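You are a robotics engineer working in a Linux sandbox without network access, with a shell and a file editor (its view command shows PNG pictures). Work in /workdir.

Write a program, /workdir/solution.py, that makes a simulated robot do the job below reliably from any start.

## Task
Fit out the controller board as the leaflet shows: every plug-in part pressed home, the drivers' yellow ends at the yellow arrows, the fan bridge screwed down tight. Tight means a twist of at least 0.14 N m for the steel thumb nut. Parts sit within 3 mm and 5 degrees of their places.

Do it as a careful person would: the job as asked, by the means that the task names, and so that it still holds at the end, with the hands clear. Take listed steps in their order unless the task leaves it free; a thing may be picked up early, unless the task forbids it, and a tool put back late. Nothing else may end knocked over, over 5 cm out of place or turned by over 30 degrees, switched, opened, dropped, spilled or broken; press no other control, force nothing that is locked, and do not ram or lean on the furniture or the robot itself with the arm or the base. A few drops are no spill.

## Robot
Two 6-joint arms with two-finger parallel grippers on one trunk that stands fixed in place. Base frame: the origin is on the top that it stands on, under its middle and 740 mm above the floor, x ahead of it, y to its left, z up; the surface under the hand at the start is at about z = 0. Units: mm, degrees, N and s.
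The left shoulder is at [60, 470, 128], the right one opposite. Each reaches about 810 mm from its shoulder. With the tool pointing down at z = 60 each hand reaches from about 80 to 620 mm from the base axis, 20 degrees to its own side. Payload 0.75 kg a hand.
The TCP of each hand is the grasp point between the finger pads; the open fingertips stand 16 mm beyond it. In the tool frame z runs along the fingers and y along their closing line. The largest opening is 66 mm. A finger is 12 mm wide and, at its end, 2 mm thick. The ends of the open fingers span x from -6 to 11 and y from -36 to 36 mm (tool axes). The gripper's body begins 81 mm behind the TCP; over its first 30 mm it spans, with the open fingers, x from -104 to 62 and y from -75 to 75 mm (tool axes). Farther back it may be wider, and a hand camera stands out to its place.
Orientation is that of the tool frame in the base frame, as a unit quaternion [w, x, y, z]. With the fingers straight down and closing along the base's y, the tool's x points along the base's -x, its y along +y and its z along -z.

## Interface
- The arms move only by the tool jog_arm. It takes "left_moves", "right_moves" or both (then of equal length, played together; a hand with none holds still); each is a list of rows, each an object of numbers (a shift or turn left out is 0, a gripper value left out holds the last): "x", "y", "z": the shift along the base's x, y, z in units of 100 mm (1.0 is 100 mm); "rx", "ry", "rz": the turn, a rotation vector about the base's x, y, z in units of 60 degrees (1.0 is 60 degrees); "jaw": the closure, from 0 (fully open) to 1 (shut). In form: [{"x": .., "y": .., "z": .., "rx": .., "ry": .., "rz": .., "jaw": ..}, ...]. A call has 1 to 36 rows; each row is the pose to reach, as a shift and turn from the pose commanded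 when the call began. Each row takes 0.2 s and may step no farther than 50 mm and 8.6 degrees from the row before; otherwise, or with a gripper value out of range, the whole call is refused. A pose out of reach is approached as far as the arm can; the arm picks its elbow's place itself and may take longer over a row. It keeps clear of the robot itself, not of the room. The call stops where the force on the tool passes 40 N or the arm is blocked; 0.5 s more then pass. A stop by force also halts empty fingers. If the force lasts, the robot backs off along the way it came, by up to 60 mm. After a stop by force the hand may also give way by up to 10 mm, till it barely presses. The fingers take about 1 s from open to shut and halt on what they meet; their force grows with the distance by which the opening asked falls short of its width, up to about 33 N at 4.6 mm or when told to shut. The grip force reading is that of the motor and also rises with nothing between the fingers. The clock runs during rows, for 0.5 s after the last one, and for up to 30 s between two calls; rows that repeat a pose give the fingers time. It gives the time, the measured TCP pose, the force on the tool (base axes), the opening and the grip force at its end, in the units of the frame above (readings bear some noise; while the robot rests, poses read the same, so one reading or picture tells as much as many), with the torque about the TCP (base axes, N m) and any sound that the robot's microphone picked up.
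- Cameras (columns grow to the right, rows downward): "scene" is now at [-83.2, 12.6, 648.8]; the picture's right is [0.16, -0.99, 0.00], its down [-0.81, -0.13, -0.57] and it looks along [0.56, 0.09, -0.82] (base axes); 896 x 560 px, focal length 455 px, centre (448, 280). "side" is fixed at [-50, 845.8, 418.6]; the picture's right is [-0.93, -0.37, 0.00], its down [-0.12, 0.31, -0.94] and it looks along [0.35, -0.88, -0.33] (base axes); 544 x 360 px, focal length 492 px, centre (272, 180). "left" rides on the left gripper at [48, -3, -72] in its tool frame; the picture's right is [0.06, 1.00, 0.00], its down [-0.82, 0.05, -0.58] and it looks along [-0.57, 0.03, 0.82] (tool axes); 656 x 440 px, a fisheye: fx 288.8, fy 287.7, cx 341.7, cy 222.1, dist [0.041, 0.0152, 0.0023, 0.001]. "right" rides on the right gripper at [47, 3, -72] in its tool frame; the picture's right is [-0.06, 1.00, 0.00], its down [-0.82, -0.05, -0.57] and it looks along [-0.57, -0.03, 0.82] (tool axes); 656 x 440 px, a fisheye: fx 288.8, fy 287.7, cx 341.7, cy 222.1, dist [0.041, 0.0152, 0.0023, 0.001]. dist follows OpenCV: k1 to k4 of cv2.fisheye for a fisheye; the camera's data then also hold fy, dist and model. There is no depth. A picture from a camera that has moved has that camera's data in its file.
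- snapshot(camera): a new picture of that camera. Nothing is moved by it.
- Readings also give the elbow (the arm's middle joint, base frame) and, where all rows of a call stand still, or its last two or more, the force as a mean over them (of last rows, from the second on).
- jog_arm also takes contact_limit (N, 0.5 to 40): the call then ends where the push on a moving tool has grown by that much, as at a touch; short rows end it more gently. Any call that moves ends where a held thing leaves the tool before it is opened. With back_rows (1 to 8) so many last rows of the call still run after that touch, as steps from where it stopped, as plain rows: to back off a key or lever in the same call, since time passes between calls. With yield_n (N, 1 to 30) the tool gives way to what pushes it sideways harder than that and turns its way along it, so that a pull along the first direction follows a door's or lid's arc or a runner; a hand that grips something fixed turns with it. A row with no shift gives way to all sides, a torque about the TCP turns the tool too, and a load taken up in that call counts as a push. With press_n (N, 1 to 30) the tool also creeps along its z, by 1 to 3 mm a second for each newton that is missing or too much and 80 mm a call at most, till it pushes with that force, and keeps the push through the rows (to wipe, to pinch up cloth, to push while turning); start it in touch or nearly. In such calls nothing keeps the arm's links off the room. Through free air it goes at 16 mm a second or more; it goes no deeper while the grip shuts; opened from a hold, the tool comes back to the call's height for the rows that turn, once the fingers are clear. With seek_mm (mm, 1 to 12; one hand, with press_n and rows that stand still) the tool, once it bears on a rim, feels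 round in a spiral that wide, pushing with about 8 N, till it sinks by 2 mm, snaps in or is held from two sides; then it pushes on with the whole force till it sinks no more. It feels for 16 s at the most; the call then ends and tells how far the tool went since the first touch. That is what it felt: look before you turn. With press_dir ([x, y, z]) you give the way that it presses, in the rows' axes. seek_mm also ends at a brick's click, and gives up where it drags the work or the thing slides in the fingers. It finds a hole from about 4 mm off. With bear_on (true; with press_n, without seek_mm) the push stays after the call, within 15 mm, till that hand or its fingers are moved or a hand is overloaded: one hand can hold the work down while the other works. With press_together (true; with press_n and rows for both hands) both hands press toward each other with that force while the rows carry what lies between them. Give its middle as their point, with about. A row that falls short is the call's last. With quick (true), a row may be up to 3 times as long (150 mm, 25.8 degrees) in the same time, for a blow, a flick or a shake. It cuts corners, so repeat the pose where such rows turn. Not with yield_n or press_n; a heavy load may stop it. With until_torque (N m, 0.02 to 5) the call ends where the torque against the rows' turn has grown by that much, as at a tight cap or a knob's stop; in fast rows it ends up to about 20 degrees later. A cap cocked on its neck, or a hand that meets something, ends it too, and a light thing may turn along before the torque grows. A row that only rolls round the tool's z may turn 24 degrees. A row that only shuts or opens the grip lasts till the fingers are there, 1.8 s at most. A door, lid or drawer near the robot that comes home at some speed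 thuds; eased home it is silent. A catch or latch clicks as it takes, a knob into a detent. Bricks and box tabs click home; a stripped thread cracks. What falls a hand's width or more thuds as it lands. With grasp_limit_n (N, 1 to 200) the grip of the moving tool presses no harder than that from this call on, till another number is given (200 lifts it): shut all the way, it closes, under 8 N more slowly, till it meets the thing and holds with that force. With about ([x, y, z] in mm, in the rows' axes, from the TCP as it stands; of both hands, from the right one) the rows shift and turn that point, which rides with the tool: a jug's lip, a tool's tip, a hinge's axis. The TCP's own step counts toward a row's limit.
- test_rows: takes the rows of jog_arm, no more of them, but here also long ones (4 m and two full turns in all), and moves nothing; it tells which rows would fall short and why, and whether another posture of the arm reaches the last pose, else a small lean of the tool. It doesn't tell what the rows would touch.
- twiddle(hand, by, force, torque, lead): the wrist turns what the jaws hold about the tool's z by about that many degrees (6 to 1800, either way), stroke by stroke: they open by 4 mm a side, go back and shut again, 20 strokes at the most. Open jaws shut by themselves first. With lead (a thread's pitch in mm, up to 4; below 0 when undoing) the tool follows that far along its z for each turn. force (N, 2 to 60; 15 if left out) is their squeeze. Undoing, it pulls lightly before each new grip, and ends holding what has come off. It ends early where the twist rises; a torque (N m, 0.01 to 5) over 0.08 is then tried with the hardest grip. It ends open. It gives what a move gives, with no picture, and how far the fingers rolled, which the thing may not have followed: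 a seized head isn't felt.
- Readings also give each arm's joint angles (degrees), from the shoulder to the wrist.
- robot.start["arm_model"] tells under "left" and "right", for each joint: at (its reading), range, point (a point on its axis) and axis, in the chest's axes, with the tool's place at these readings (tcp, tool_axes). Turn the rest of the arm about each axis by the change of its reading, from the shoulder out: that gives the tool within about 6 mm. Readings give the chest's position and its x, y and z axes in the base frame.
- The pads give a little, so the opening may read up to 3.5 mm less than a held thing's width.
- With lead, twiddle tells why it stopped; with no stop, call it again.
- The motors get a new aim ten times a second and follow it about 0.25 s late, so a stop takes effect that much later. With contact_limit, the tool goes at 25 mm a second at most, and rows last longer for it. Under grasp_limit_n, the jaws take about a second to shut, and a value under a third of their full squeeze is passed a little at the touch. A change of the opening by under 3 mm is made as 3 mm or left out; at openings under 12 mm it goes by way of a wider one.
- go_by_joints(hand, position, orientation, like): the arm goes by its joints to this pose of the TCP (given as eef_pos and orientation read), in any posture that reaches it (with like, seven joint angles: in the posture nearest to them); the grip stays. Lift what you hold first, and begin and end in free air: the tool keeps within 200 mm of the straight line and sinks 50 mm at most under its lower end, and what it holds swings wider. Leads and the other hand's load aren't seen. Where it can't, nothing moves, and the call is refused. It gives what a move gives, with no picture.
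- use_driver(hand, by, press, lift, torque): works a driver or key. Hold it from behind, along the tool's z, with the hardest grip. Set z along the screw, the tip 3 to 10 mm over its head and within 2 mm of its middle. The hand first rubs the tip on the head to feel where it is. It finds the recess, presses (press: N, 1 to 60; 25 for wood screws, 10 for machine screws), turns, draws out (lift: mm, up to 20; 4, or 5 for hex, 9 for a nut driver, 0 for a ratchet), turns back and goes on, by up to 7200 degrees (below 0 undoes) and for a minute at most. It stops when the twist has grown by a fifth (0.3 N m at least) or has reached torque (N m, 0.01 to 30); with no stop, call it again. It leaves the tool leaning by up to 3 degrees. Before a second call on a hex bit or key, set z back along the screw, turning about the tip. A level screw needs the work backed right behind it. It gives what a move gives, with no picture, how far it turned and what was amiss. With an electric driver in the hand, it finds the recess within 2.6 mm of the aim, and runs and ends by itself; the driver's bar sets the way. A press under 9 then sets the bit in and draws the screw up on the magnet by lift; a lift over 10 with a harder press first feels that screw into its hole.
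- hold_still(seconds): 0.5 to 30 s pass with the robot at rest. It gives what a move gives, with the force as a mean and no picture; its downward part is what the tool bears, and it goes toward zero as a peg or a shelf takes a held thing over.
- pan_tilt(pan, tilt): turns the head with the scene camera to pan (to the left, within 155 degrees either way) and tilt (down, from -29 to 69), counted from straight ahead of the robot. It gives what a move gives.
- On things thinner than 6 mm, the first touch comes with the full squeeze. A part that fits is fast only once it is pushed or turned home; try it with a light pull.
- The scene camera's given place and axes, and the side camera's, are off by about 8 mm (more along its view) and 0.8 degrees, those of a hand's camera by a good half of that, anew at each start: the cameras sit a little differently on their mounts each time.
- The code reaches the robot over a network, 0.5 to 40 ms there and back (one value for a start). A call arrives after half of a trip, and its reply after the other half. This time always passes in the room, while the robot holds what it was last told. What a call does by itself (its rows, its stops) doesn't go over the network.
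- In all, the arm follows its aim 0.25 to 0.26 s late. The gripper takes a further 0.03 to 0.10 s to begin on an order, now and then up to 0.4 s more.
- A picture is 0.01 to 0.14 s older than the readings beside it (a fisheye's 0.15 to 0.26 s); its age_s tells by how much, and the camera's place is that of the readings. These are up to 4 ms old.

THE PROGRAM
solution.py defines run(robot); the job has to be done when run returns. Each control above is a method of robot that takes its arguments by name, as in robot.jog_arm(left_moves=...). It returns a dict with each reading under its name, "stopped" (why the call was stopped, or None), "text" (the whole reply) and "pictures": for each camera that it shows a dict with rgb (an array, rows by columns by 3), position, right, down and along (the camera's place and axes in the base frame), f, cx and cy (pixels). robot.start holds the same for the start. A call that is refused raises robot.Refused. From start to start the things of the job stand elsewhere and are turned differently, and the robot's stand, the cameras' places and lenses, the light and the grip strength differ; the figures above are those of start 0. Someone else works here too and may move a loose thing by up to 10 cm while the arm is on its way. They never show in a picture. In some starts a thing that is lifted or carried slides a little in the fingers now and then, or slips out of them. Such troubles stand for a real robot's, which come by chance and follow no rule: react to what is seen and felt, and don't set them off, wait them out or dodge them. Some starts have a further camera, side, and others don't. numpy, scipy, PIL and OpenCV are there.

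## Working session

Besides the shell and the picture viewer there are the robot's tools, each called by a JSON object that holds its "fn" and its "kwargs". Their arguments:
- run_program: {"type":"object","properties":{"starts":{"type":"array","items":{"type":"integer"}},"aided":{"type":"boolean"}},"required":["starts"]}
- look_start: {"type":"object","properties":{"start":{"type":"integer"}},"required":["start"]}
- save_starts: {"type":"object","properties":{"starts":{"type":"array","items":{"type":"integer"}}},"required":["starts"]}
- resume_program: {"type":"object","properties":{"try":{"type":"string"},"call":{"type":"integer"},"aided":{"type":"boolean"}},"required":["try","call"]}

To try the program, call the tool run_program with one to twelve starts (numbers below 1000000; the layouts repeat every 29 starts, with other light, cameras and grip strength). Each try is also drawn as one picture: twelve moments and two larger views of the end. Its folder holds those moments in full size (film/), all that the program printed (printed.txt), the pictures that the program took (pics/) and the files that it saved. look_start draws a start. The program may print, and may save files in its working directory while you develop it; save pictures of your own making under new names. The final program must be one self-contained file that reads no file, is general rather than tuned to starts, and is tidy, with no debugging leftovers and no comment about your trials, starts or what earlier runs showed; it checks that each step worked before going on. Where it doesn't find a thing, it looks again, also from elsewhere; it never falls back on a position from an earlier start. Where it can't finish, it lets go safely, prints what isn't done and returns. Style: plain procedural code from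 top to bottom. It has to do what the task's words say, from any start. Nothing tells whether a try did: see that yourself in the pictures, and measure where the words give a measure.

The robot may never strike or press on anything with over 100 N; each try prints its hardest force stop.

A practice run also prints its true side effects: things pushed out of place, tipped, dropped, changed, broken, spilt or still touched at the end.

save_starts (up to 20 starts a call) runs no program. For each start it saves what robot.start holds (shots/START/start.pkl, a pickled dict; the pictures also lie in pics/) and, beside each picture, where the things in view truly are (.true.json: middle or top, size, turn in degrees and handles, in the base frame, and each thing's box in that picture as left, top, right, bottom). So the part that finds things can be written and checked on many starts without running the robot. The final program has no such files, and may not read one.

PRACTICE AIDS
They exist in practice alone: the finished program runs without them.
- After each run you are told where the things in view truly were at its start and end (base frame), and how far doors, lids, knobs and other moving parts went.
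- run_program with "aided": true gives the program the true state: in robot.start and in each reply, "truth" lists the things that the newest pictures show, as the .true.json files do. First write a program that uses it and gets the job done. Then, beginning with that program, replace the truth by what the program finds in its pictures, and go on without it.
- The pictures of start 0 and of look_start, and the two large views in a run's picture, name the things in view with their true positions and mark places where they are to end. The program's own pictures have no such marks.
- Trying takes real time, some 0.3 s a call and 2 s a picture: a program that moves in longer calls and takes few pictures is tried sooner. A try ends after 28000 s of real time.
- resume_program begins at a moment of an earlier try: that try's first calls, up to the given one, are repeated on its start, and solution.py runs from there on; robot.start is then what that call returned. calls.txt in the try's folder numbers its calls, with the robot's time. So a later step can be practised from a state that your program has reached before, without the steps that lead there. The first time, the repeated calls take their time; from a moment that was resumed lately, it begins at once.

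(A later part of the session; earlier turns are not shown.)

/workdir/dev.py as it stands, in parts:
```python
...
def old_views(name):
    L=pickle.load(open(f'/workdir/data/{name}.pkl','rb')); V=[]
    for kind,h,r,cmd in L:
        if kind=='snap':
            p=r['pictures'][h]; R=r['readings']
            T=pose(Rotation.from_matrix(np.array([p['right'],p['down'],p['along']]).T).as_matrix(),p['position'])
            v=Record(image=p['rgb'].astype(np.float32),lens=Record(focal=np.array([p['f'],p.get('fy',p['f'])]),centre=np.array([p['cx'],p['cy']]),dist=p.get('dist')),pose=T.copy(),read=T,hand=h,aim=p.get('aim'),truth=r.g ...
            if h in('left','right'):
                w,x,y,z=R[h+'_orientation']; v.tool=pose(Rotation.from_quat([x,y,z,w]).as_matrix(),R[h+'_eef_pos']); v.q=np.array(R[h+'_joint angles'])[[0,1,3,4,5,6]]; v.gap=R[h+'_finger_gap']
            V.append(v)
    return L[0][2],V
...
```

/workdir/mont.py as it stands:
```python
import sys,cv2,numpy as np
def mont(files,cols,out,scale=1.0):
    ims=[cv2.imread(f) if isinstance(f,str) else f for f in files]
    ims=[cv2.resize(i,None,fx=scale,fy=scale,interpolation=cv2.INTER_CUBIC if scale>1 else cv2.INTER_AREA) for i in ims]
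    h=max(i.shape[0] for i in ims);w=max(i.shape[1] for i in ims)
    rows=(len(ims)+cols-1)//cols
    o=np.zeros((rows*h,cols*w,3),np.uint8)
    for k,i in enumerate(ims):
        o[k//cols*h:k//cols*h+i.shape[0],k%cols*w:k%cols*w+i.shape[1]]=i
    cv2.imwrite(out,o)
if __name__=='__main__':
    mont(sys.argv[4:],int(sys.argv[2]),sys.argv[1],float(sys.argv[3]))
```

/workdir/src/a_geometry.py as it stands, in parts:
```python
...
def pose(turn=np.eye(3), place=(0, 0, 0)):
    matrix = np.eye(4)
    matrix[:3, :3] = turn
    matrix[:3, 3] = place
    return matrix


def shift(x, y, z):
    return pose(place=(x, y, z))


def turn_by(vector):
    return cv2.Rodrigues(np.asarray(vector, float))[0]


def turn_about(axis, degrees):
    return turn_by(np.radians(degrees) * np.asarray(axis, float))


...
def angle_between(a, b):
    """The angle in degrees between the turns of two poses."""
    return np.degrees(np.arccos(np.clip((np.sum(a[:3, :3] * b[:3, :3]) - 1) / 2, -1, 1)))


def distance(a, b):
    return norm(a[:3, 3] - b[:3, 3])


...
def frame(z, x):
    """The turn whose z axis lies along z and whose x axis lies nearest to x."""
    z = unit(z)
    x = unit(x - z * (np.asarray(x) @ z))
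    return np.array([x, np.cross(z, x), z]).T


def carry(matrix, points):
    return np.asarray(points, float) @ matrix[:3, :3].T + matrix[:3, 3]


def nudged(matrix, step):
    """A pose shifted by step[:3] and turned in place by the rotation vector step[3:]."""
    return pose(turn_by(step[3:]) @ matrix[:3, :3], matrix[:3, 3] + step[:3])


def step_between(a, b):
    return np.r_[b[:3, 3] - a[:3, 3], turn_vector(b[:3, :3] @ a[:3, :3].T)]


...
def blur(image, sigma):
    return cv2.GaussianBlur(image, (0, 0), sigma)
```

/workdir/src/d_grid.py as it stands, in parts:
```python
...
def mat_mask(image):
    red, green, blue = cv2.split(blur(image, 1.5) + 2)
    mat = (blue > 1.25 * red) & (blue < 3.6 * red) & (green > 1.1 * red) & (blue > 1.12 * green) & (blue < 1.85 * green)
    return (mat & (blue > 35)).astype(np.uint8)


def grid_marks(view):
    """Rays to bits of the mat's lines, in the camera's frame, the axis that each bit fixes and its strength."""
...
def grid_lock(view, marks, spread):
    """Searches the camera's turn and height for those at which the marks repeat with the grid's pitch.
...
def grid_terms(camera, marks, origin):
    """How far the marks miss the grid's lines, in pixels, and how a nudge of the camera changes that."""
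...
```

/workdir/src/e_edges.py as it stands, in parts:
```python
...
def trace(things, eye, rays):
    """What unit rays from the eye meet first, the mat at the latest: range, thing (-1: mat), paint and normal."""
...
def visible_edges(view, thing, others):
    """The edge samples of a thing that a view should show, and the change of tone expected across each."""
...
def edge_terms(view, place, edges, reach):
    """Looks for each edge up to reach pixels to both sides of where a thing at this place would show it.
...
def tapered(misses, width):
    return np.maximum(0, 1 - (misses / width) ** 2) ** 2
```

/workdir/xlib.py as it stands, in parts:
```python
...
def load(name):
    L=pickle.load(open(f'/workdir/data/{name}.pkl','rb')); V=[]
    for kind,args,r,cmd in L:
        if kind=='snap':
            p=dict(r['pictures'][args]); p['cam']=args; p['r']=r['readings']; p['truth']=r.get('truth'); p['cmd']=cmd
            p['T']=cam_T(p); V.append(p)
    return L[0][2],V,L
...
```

```bash
cd /workdir; cat > src/c_arm.py <<'E'


# ---------------------------------------------------------------- the arms: geometry and calibration

JOINT_AXES = np.array([-Z, Y, Y, -X, Y, -X])
TOOL_TURN = np.array([-Z, Y, X]).T
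FULL_GAP = 66.0
# How far off may be: six joint zeros and two sags (degrees), the arm's foot and its camera's mount (mm, radians).
ERROR_SPREAD = np.array([1.0, 0.7, 0.7, 3, 3, 3, 0.5, 0.5, 8, 8, 2, 0.004, 0.004, 0.002, 3, 3, 7, 0.008, 0.008, 0.008])
MODEL_NOISE = np.array([0.7, 0.7, 0.7, 0.003, 0.003, 0.003])


def read_tool(reply, hand):
    w, x, y, z = reply[hand + "_orientation"]
    return pose(Rotation.from_quat([x, y, z, w]).as_matrix(), reply[hand + "_eef_pos"])


def read_camera(picture):
    axes = np.array([picture["right"], picture["down"], picture["along"]]).T
    return pose(Rotation.from_matrix(axes).as_matrix(), picture["position"])


def make_arm(start, hand):
    model = start["arm_model"][hand]
    chest = pose(np.array(start["chest axes"]).T, start["chest position"])
    shoulder, elbow, wrist, tcp = carry(chest, [model["point"][1], model["point"][3], model["point"][5], model["tcp"]])
    arm = Record(hand=hand, shoulder=shoulder, links=[0, norm(elbow - shoulder), norm(wrist - elbow), 0, 0, norm(tcp - wrist)],
                 errors=np.zeros(len(ERROR_SPREAD)), doubt=np.diag(ERROR_SPREAD ** 2), sightings=[], fix=None, held=None,
                 command=read_tool(start, hand), gap=start[hand + "_finger_gap"], jaw=0.0,
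                 band=np.array([0.38, 1.1, 0.65, 0.45, 0.45, 0.4]), bias=np.zeros(6))
    readings, ranges = np.delete(model["at"], 2), np.delete(model["range"], 2, 0)
    arm.joints = joints_for(arm, arm.command, readings)
    arm.limits = ranges + (arm.joints - readings)[:, None]
    arm.mount = inverse(arm.command) @ read_camera(start["pictures"][hand])
    arm.grip = inverse(arm.mount)
    return arm


def chain(arm, joints):
    """The tool's pose at these joint angles, with each joint's place and axis."""
    turn, point, points, axes = np.eye(3), arm.shoulder, [], []
    for axis, angle, link in zip(JOINT_AXES, joints, arm.links):
        points.append(point)
        axes.append(turn @ axis)
        turn = turn @ turn_about(axis, angle)
        point = point + link * turn[:, 0]
    return pose(turn @ TOOL_TURN, point), np.array(points), np.array(axes)


def joints_for(arm, tool, like):
    """The joint angles for a tool pose, in the posture nearest to like; nan where it is too far."""
    _, upper, fore, _, _, hand = arm.links
    x, y, z = tool[:3, 3] - hand * tool[:3, 2] - arm.shoulder
    bend = (x * x + y * y + z * z - upper ** 2 - fore ** 2) / (2 * upper * fore)
    if abs(bend) > 1:
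        return np.full(6, np.nan)
    waist, elbow = np.arctan2(y, x), np.arccos(bend)
    lift = -np.arctan2(z, np.hypot(x, y)) - np.arctan2(fore * np.sin(elbow), upper + fore * bend)
    rest = (turn_by(waist * Z) @ turn_by((lift + elbow) * Y)).T @ tool[:3, :3] @ TOOL_TURN.T
    joints = np.degrees([-waist, lift, elbow, np.arctan2(-rest[1, 0], -rest[2, 0]), np.arccos(np.clip(rest[0, 0], -1, 1)),
                         np.arctan2(-rest[0, 1], rest[0, 2])])
    if abs(wrapped(joints[3] - like[3])) > 90 and abs(wrapped(joints[3] - like[3])) + abs(joints[4] - like[4]) > \
            abs(wrapped(joints[3] + 180 - like[3])) + abs(joints[4] + like[4]):
        joints[3:] = wrapped(joints[3] + 180), -joints[4], wrapped(joints[5] + 180)
    return joints


def wrapped(degrees):
    return (degrees + 180) % 360 - 180


def sags(joints):
    """How strongly gravity bends the shoulder and the elbow, roughly from 0 to 1."""
    upper, fore = np.cos(np.radians([joints[1], joints[1] + joints[2]]))
    return np.array([0.55 * upper + 0.45 * fore, fore])


def joint_errors(arm, joints):
    return arm.errors[:6] + np.r_[0, arm.errors[6:8] * sags(joints), 0, 0, 0]


def true_foot(arm):
    return shift(*arm.shoulder) @ nudged(np.eye(4), arm.errors[8:14]) @ shift(*-arm.shoulder)


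def true_mount(arm):
    return arm.mount @ nudged(np.eye(4), arm.errors[14:])


def model_camera(arm, joints):
    """Where the hand's camera truly is at these joint readings, and how each of the arm's errors nudges it."""
    tool, points, axes = chain(arm, joints + joint_errors(arm, joints))
    camera = true_foot(arm) @ tool @ true_mount(arm)
    by_joint = np.radians(np.c_[np.cross(axes, camera[:3, 3] - points), axes])
    by_foot = np.r_[np.eye(3, 6), np.c_[np.cross(np.eye(3), camera[:3, 3] - arm.shoulder), np.eye(3)]]
    return camera, np.r_[by_joint, by_joint[1:3] * sags(joints)[:, None], by_foot, np.kron(np.eye(2), camera[:3, :3].T)].T


def calibrate(arm, rounds):
    """Fits the arm's errors to the places at which its camera has found itself."""
    for _ in range(rounds):
        matrix, pull = np.diag(ERROR_SPREAD ** -2), -arm.errors * ERROR_SPREAD ** -2
        for sighting in arm.sightings:
            camera, moves = model_camera(arm, sighting.joints)
            miss = step_between(camera, sighting.pose)
            weighted = moves.T @ sighting.certainty / np.sqrt(1 + (miss @ sighting.certainty @ miss) / 30)
            matrix, pull = matrix + weighted @ moves, pull + weighted @ miss
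        arm.doubt = inverse(matrix)
        arm.errors = arm.errors + arm.doubt @ pull


def local_fix(arm, camera):
    """What the last picture showed the model to be off by, fading with the way from where it was taken."""
    if arm.fix is None:
        return np.zeros(6)
    return arm.fix.step * np.exp(-(distance(camera, arm.fix.camera) / 150) ** 2 - (angle_between(camera, arm.fix.camera) / 45) ** 2)


def tool_at(arm, joints=None):
    """The true pose of the tool at some joint readings, by default the present ones."""
    camera = model_camera(arm, arm.joints if joints is None else joints)[0]
    return nudged(camera, local_fix(arm, camera)) @ arm.grip


def joints_to(arm, tool, like):
    """The joint readings at which the tool truly has this pose."""
    camera = tool @ inverse(arm.grip)
    flange = inverse(true_foot(arm)) @ nudged(camera, -local_fix(arm, camera)) @ inverse(true_mount(arm))
    joints = joints_for(arm, flange, like)
    return joints - joint_errors(arm, joints)


def joint_room(arm, joints):
    """How many degrees are left to the nearest joint limit; below zero out of reach."""
    room = np.minimum(joints - arm.limits[:, 0], arm.limits[:, 1] - joints) - [0, 0, 22, 0, 0, 0]
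    return -99 if np.isnan(room).any() else room.min()


def fingers_at(tool, gap):
    return [Record(kind="finger", shape=FINGERS[side], pose=tool @ shift(0, side * gap / 2, 0)) for side in (1, -1)]
E
cat > src/g_look.py <<'E'


# ---------------------------------------------------------------- taking pictures with the hands

def make_view(job, picture, camera):
    """A picture with its colours balanced on the mat."""
    lens = Record(focal=np.array([picture["f"], picture.get("fy", picture["f"])]),
                  centre=np.array([picture["cx"], picture["cy"]]), dist=picture.get("dist"))
    image = picture["rgb"].astype(np.float32)
    rows, columns = np.indices(image.shape[:2])
    valid = (np.minimum(rows, image.shape[0] - 1 - rows) > 2) & (np.minimum(columns, image.shape[1] - 1 - columns) > 2)
    if lens.dist is not None:
        valid &= np.hypot(columns - lens.centre[0], rows - lens.centre[1]) < 1.11 * lens.focal[0]
    mat = (mat_mask(image) > 0) & valid
    gains = PAINT_COLOURS[0] / np.median(image[mat], 0) if mat.sum() > 3000 else np.ones(3)
    noise = 1.5 * np.median(np.abs(image - blur(image, 1.0))[valid]) * gains.mean()
    balanced = np.where(image > 250, np.maximum(image * gains, image), image * gains).astype(np.float32)
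    return Record(lens=lens, pose=camera, image=balanced, valid=valid.astype(np.float32), fingers=[],
                  smooth=blur(balanced, 0.55 + 0.08 * noise), tones=np.sqrt(blur(balanced, 0.5) + 4), grain=0.3 + 0.03 * noise)


def locate(view, doubt, origin, board, others):
    """Corrects a view's pose, known to within doubt, by the grid and the board. Returns what they tell of it."""
    guess, prior = view.pose, inverse(doubt)
    marks = grid_marks(view)
    spread = np.sqrt(np.trace(doubt[3:, 3:]) / 3)
    if spread > 0.009 and len(marks.rays) > 25:
        view.pose, lines = grid_lock(view, marks, 1.2 * spread)
        step = step_between(guess, view.pose)
        likely = doubt[:2, 2:] @ np.linalg.solve(doubt[2:, 2:], step[2:])
        view.pose[:2, 3] += likely + (origin - lines - likely + GRID_PITCH / 2) % GRID_PITCH - GRID_PITCH / 2
        marks = grid_marks(view)
    for number, reach in enumerate((8, 5, 3, 2, 1.5, 1.2)):
        misses, moves = grid_terms(view.pose, marks, origin)
        weights = marks.strengths * tapered(misses, 1.2 * reach) / 0.5 ** 2
        view.marks_met = np.sum(np.abs(misses) < 1), len(misses)
        matrix, pull = moves.T * weights @ moves, -moves.T * weights @ misses
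        if board is not None and number > 1:
            if number % 2 == 0:
                edges = visible_edges(view, board, others)
            if len(edges.index) > 10:
                misses, weights, moves = edge_terms(view, board.pose, edges, reach)
                moves[:, 3:] += np.cross(board.pose[:3, 3] - view.pose[:3, 3], moves[:, :3])
                weighted = moves.T * weights * tapered(misses, 1.2 * reach) / 0.7 ** 2
                matrix, pull = matrix + weighted @ moves, pull - weighted @ misses
        view.pose = nudged(view.pose, np.linalg.solve(matrix + prior, pull + prior @ step_between(view.pose, guess)))
    return matrix


def look(job, arm):
    """A picture of a hand's camera, with the camera's true pose. The arm's model learns from it."""
    picture = job.robot.snapshot(camera=arm.hand)["pictures"][arm.hand]
    joints = joints_for(arm, read_camera(picture) @ inverse(arm.mount), arm.joints)
    camera, moves = model_camera(arm, joints)
    view = make_view(job, picture, camera)
    view.hand, view.gap, view.joints = arm.hand, arm.gap, joints
    view.fingers = fingers_at(camera @ arm.grip, arm.gap)
    held = [arm.held] if arm.held else []
    certainty = locate(view, moves @ arm.doubt @ moves.T + np.diag((1.5 * MODEL_NOISE) ** 2), job.grid, job.board, job.things + held)
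    met, count = view.marks_met
    view.located = met > 0.6 * count and np.linalg.eigvalsh(certainty * np.outer(MODEL_NOISE, MODEL_NOISE))[0] > 0.5
    if view.located:
        arm.sightings = arm.sightings[:24] + arm.sightings[24:][-30:] + [
            Record(joints=joints, pose=view.pose, certainty=inverse(inverse(certainty) + np.diag(MODEL_NOISE ** 2)))]
        calibrate(arm, 3 if len(arm.sightings) < 8 else 1)
        camera = model_camera(arm, joints)[0]
        arm.fix = Record(camera=camera, step=step_between(camera, view.pose))
    elif met <= 0.6 * count:
        view.pose = camera
    arm.joints = joints
    view.tool = view.pose @ arm.grip
    view.fingers = fingers_at(view.tool, arm.gap)
    return view


def find_fingers(arm, views):
    """Measures where the fingers are in the camera's frame, from their outline in some views."""
    tool = inverse(true_mount(arm))
    prior = np.diag(np.repeat([1.0, 0.006], 3) ** -2)
    first = tool
    for reach in (6, 4, 3, 2, 1.5):
        matrix, pull = prior, prior @ step_between(tool, first)
        for view in views:
            level = Record(**{**vars(view), "pose": shift(0, 0, 500), "fingers": []})
            for finger in fingers_at(level.pose @ tool, view.gap):
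                edges = visible_edges(level, finger, [])
                misses, weights, moves = edge_terms(level, finger.pose, edges, reach)
                moves[:, 3:] += np.cross(finger.pose[:3, 3] - level.pose[:3, 3] - tool[:3, 3], moves[:, :3])
                outline = (edges.own.sum(0) == 1) & (edges.points[:, 2] > -25)
                weighted = moves.T * weights * outline * tapered(misses, 1.2 * reach) / len(views)
                matrix, pull = matrix + weighted @ moves, pull + weighted @ misses
        tool = nudged(tool, np.linalg.solve(matrix, pull))
    arm.grip = tool
E
cat > src/h_move.py <<'E'


# ---------------------------------------------------------------- moving the arms

TIP = np.array([3.2, 0, 16.3])
ROW_MM, ROW_DEGREES, ROW_COUNT = 46, 8.2, 36


def take_reply(job, reply):
    job.reply = reply
    for arm in job.arms.values():
        arm.joints = joints_for(arm, read_tool(reply, arm.hand), arm.joints)
        arm.gap = reply[arm.hand + "_finger_gap"]
    return reply


def between(first, last, share):
    return nudged(first, share * step_between(first, last))


def play(job, arm, commands, jaw=None, **options):
    """Sends commanded poses as rows, split where they step too far. Returns the last reply."""
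    poses = [arm.command]
    for command in commands:
        count = int(max(distance(poses[-1], command) / ROW_MM, angle_between(poses[-1], command) / ROW_DEGREES)) + 1
        poses += [between(poses[-1], command, k / count) for k in range(1, count + 1)]
    arm.jaw = arm.jaw if jaw is None else jaw
    for first in range(1, len(poses), ROW_COUNT):
        batch = poses[first:first + ROW_COUNT]
        steps = [step_between(arm.command, command) / np.repeat([100, np.radians(60)], 3) for command in batch]
        rows = [dict(zip(("x", "y", "z", "rx", "ry", "rz"), step.tolist())) for step in steps]
        if jaw is not None:
            rows[0]["jaw"] = float(jaw)
        reply = take_reply(job, job.robot.jog_arm(**{arm.hand + "_moves": rows}, **options))
        arm.command = batch[-1]
        if reply["stopped"]:
            break
    return reply


def drive(job, arm, path, jaw=None, holds=2, relax=True, **options):
    """Takes the joints along a path of readings, aiming each past its friction, and lets them rest at the end."""
    aims, last, side = [], arm.joints, np.zeros(6)
    for joints in path:
        side = np.where(np.abs(joints - last) > 0.02, np.sign(joints - last), side)
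        aims.append(joints + arm.bias + side * arm.band)
        last = joints
    aims += aims[-1:] * holds + [path[-1] + arm.bias] * relax
    reply = play(job, arm, [chain(arm, aim)[0] for aim in aims], jaw, **options)
    arm.side = side
    return reply


def joint_path(arm, first, last):
    """Joint readings from first to last, so close that each is one row from the next."""
    fine = first + np.linspace(0, 1, 13)[:, None] * (last - first)
    tools = [chain(arm, joints)[0] for joints in fine]
    worst = max(max(distance(a, b) / ROW_MM, angle_between(a, b) / ROW_DEGREES) for a, b in zip(tools, tools[1:]))
    count = int(12 * worst / 0.92) + 1
    return [first + (last - first) * k / count for k in range(1, count + 1)]


def line_path(arm, joints, tool, step):
    """Joint readings that take the tool straight from where it is at joints to a pose."""
    first, path = tool_at(arm, joints), [joints]
    count = int(max(distance(first, tool) / step, angle_between(first, tool) / 7)) + 1
    for k in range(1, count + 1):
        path.append(joints_to(arm, between(first, tool, k / count), path[-1]))
    return path[1:]


def viewing_pose(arm, target, reach, heading, slope, raised=15):
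    """The tool pose at which the camera sees target from this far, raised degrees above the picture's middle.

    It looks toward heading (degrees about z), slope degrees away from straight down."""
    ahead = turn_about(Z, heading) @ X
    sight = np.sin(np.radians(slope)) * ahead - np.cos(np.radians(slope)) * Z
    turn = frame(sight, np.cross(Z, ahead)) @ turn_about(X, -raised)
    return pose(turn, target - reach * sight) @ arm.grip
E
cat > xp.py <<'E'
"experiment helpers"
from dev import *
class Tap:
    "logs calls; keeps truth"
    def __init__(s,robot): s.r=robot; s.start=robot.start; s.Refused=robot.Refused; s.truth=robot.start.get('truth'); s.log=[]; s.n=0
    def __getattr__(s,k):
        def f(**a):
            r=getattr(s.r,k)(**a); s.n+=1
            if r.get('truth'): s.truth=r['truth']
            s.log.append((k,a,r)); return r
        return f
def new_job(robot):
    robot=Tap(robot)
    job=Record(robot=robot,arms={h:make_arm(robot.start,h) for h in('left','right')},grid=np.array([25.,25]),board=None,things=[],reply=robot.start)
    return job
def go(job,arm,T,jaw=None,**k):
    q=joints_to(arm,T,np.array([0,0,0,0,60,0.])); assert joint_room(arm,q)>0,(q,T)
    return drive(job,arm,joint_path(arm,arm.joints,q),jaw,**k)
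def line(job,arm,T,step=15,jaw=None,**k): return drive(job,arm,line_path(arm,arm.joints,T,step),jaw,**k)
def err(arm,T):
    C=tool_at(arm); return np.r_[carry(C,TIP)-carry(T,TIP),np.degrees(step_between(T,C)[3:])]
def down(yaw,p,pitch=0): return pose(turn_about(Z,yaw)@turn_about(Y,-pitch)@np.diag([-1.,1,-1]),p)
def cal(job,arm,spots):
    V=[]
    for p,yaw,pitch in spots:
        go(job,arm,down(yaw,p,pitch)); v=look(job,arm); V.append(v)
        print('cal',arm.hand,v.located,v.marks_met,'fix',arm.fix.step[:3],np.degrees(arm.fix.step[3:]),'t',job.reply['t'])
    g=inverse(true_mount(arm)); find_fingers(arm,V[-3:]); print('errors',arm.errors[:8],arm.errors[8:11],arm.errors[14:17],'grip',step_between(g,arm.grip)*[1,1,1,57,57,57])
    return V
LEFT=[((200,250,170),0,0),((200,150,150),-90,-15),((230,150,150),-170,0),((300,170,130),0,-20),((280,280,150),70,10),((300,170,130),-30,15)]
RIGHT=[((300,-120,170),90,0),((200,-50,150),0,-15),((220,0,150),170,0),((330,-40,150),45,-20),((220,20,130),90,35)]
def say(job,arm,tag):
    r=job.reply;h=arm.hand
    print(tag,'t',r['t'],'tip',carry(tool_at(arm),TIP),'F',r[h+'_contact_force'],'gap',r[h+'_finger_gap'],'g',r[h+'_gripper_force'],'cmd-read',(arm.command-read_tool(r,h))[:3,3],'stop',r['stopped'])
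E
cat > solution.py <<'E'
import sys; sys.path.insert(0,'/workdir')
from xp import *
def run(robot):
    job=new_job(robot); L=job.arms['left']; R=job.arms['right']
    print(L.joints,L.limits)
    cal(job,L,LEFT); job.board=Record(kind='board',shape=SHAPES['board'],pose=shift(284.76,169.76,0))
    rng=np.random.default_rng(0); LOG=[]
    def rec(tag,T,q0):
        want=joints_to(L,T,L.joints); LOG.append((tag,want,q0,L.joints.copy(),L.side.copy(),L.bias.copy(),L.band.copy(),job.reply['t']))
        print(tag,'dq',L.joints-want,'side',L.side.astype(int),'err',err(L,T))
    for T0 in (down(0,(240,170,70)),down(-90,(279,100,80))):
        go(job,L,shift(0,0,40)@T0); 
        for k in range(12):
            q=joints_to(L,T0,L.joints)+rng.choice([-1,1],6)*(0.25 if k>=6 else 0.6)*rng.uniform(.3,1,6); T=tool_at(L,q); q0=L.joints.copy()
            drive(job,L,[q],holds=2+(k%2)); rec('m%d'%k,T,q0)
            if k%4==3:
                v=look(job,L); print('   fix',L.fix.step*[1,1,1,57,57,57],v.marks_met)
        q0=L.joints.copy(); take_reply(job,job.robot.hold_still(seconds=5)); print('drift',L.joints-q0)
    # command after stops
    T=down(0,(170,180,60)); go(job,L,shift(0,0,50)@T,jaw=1.); line(job,L,T); say(job,L,'hover')
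    r=line(job,L,shift(0,0,-60)@T,step=3,contact_limit=4.,relax=False); say(job,L,'touch'); print(r['text'])
    c=L.command; r=play(job,L,[c]*3); say(job,L,'hold')
    r=play(job,L,[shift(0,0,20)@c]*3); say(job,L,'up20')
    r=play(job,L,[shift(0,0,40)@c]*3); say(job,L,'up40')
    G=down(0,(170,180,70)); w=Rotation.from_matrix(G[:3,:3]).as_quat()
    r=take_reply(job,job.robot.go_by_joints(hand='left',position=G[:3,3].tolist(),orientation=[w[3],w[0],w[1],w[2]])); L.command=G; say(job,L,'gbj'); print(r['text'][:300])
    for dz in (20,-10,20,-10):
        r=play(job,L,[shift(0,0,dz)@G]*3); say(job,L,'dz%d'%dz)
    line(job,L,down(0,(170,180,20))); say(job,L,'near')
    r=play(job,L,[L.command]*12,press_n=8.); say(job,L,'press'); print(r['text'][:400])
    c=L.command; r=play(job,L,[c]*3); say(job,L,'hold')
    r=play(job,L,[shift(0,0,20)@c]*3); say(job,L,'up20')
    r=play(job,L,[shift(0,0,40)@c]*3); say(job,L,'up40')
    pickle.dump(LOG,open('/workdir/data/settle.pkl','wb'))
E
python -c "
from xp import *
s=pickle.load(open('shots/1/start.pkl','rb')); a=make_arm(s,'left'); print(a.joints,a.links,chain(a,a.joints)[0]-a.command); q=np.array([30,-70,100,20,50,-100.]); print(joints_to(a,tool_at(a,q),q)); print(viewing_pose(a,np.array([200,100,0.]),150,0,20))
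"
```

```text
[  8.82 -88.33  83.21  -0.06  95.48   8.7 ] [0, np.float64(305.9326886751398), np.float64(300.04787951258714), 0, 0, np.float64(199.80585577004496)] [[ 0. -0. -0. -0.]
 [ 0. -0.  0.  0.]
 [ 0.  0.  0.  0.]
 [ 0.  0.  0.  0.]]
[  30.  -70.  100.   20.   50. -100.]
[[ -1.     0.06   0.   196.19]
 [  0.06   1.    -0.   100.75]
 [ -0.    -0.    -1.    69.56]
 [  0.     0.     0.     1.  ]]
```

```bash
cd /workdir; ls; wc -l src/*.py dev.py xp.py solution.py; cat solution.py; cat xp.py
```

```text
__pycache__
crop.py
data
dev.py
mont.py
pics
runs
shots
solution.py
src
start0
t1.py
t2.py
t3.py
t4.py
t5.py
t6.py
t7.py
t8.py
t9.py
t_fing.py
truth.pkl
v
xlib.py
xp.py
  234 src/a_geometry.py
  131 src/b_models.py
  140 src/c_arm.py
   77 src/d_grid.py
   84 src/e_edges.py
  222 src/f_search.py
   93 src/g_look.py
   79 src/h_move.py
   86 dev.py
   34 xp.py
   34 solution.py
 1214 total
import sys; sys.path.insert(0,'/workdir')
from xp import *
def run(robot):
    job=new_job(robot); L=job.arms['left']; R=job.arms['right']
    print(L.joints,L.limits)
    cal(job,L,LEFT); job.board=Record(kind='board',shape=SHAPES['board'],pose=shift(284.76,169.76,0))
    rng=np.random.default_rng(0); LOG=[]
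    def rec(tag,T,q0):
        want=joints_to(L,T,L.joints); LOG.append((tag,want,q0,L.joints.copy(),L.side.copy(),L.bias.copy(),L.band.copy(),job.reply['t']))
        print(tag,'dq',L.joints-want,'side',L.side.astype(int),'err',err(L,T))
    for T0 in (down(0,(240,170,70)),down(-90,(279,100,80))):
        go(job,L,shift(0,0,40)@T0); 
        for k in range(12):
            q=joints_to(L,T0,L.joints)+rng.choice([-1,1],6)*(0.25 if k>=6 else 0.6)*rng.uniform(.3,1,6); T=tool_at(L,q); q0=L.joints.copy()
            drive(job,L,[q],holds=2+(k%2)); rec('m%d'%k,T,q0)
            if k%4==3:
                v=look(job,L); print('   fix',L.fix.step*[1,1,1,57,57,57],v.marks_met)
        q0=L.joints.copy(); take_reply(job,job.robot.hold_still(seconds=5)); print('drift',L.joints-q0)
    # command after stops
    T=down(0,(170,180,60)); go(job,L,shift(0,0,50)@T,jaw=1.); line(job,L,T); say(job,L,'hover')
    r=line(job,L,shift(0,0,-60)@T,step=3,contact_limit=4.,relax=False); say(job,L,'touch'); print(r['text'])
    c=L.command; r=play(job,L,[c]*3); say(job,L,'hold')
    r=play(job,L,[shift(0,0,20)@c]*3); say(job,L,'up20')
    r=play(job,L,[shift(0,0,40)@c]*3); say(job,L,'up40')
    G=down(0,(170,180,70)); w=Rotation.from_matrix(G[:3,:3]).as_quat()
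    r=take_reply(job,job.robot.go_by_joints(hand='left',position=G[:3,3].tolist(),orientation=[w[3],w[0],w[1],w[2]])); L.command=G; say(job,L,'gbj'); print(r['text'][:300])
    for dz in (20,-10,20,-10):
        r=play(job,L,[shift(0,0,dz)@G]*3); say(job,L,'dz%d'%dz)
    line(job,L,down(0,(170,180,20))); say(job,L,'near')
    r=play(job,L,[L.command]*12,press_n=8.); say(job,L,'press'); print(r['text'][:400])
    c=L.command; r=play(job,L,[c]*3); say(job,L,'hold')
    r=play(job,L,[shift(0,0,20)@c]*3); say(job,L,'up20')
    r=play(job,L,[shift(0,0,40)@c]*3); say(job,L,'up40')
    pickle.dump(LOG,open('/workdir/data/settle.pkl','wb'))
"experiment helpers"
from dev import *
class Tap:
    "logs calls; keeps truth"
    def __init__(s,robot): s.r=robot; s.start=robot.start; s.Refused=robot.Refused; s.truth=robot.start.get('truth'); s.log=[]; s.n=0
    def __getattr__(s,k):
        def f(**a):
            r=getattr(s.r,k)(**a); s.n+=1
            if r.get('truth'): s.truth=r['truth']
            s.log.append((k,a,r)); return r
        return f
def new_job(robot):
    robot=Tap(robot)
    job=Record(robot=robot,arms={h:make_arm(robot.start,h) for h in('left','right')},grid=np.array([25.,25]),board=None,things=[],reply=robot.start)
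    return job
def go(job,arm,T,jaw=None,**k):
    q=joints_to(arm,T,np.array([0,0,0,0,60,0.])); assert joint_room(arm,q)>0,(q,T)
    return drive(job,arm,joint_path(arm,arm.joints,q),jaw,**k)
def line(job,arm,T,step=15,jaw=None,**k): return drive(job,arm,line_path(arm,arm.joints,T,step),jaw,**k)
def err(arm,T):
    C=tool_at(arm); return np.r_[carry(C,TIP)-carry(T,TIP),np.degrees(step_between(T,C)[3:])]
def down(yaw,p,pitch=0): return pose(turn_about(Z,yaw)@turn_about(Y,-pitch)@np.diag([-1.,1,-1]),p)
def cal(job,arm,spots):
    V=[]
    for p,yaw,pitch in spots:
        go(job,arm,down(yaw,p,pitch)); v=look(job,arm); V.append(v)
        print('cal',arm.hand,v.located,v.marks_met,'fix',arm.fix.step[:3],np.degrees(arm.fix.step[3:]),'t',job.reply['t'])
    g=inverse(true_mount(arm)); find_fingers(arm,V[-3:]); print('errors',arm.errors[:8],arm.errors[8:11],arm.errors[14:17],'grip',step_between(g,arm.grip)*[1,1,1,57,57,57])
    return V
LEFT=[((200,250,170),0,0),((200,150,150),-90,-15),((230,150,150),-170,0),((300,170,130),0,-20),((280,280,150),70,10),((300,170,130),-30,15)]
RIGHT=[((300,-120,170),90,0),((200,-50,150),0,-15),((220,0,150),170,0),((330,-40,150),45,-20),((220,20,130),90,35)]
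def say(job,arm,tag):
    r=job.reply;h=arm.hand
    print(tag,'t',r['t'],'tip',carry(tool_at(arm),TIP),'F',r[h+'_contact_force'],'gap',r[h+'_finger_gap'],'g',r[h+'_gripper_force'],'cmd-read',(arm.command-read_tool(r,h))[:3,3],'stop',r['stopped'])
```

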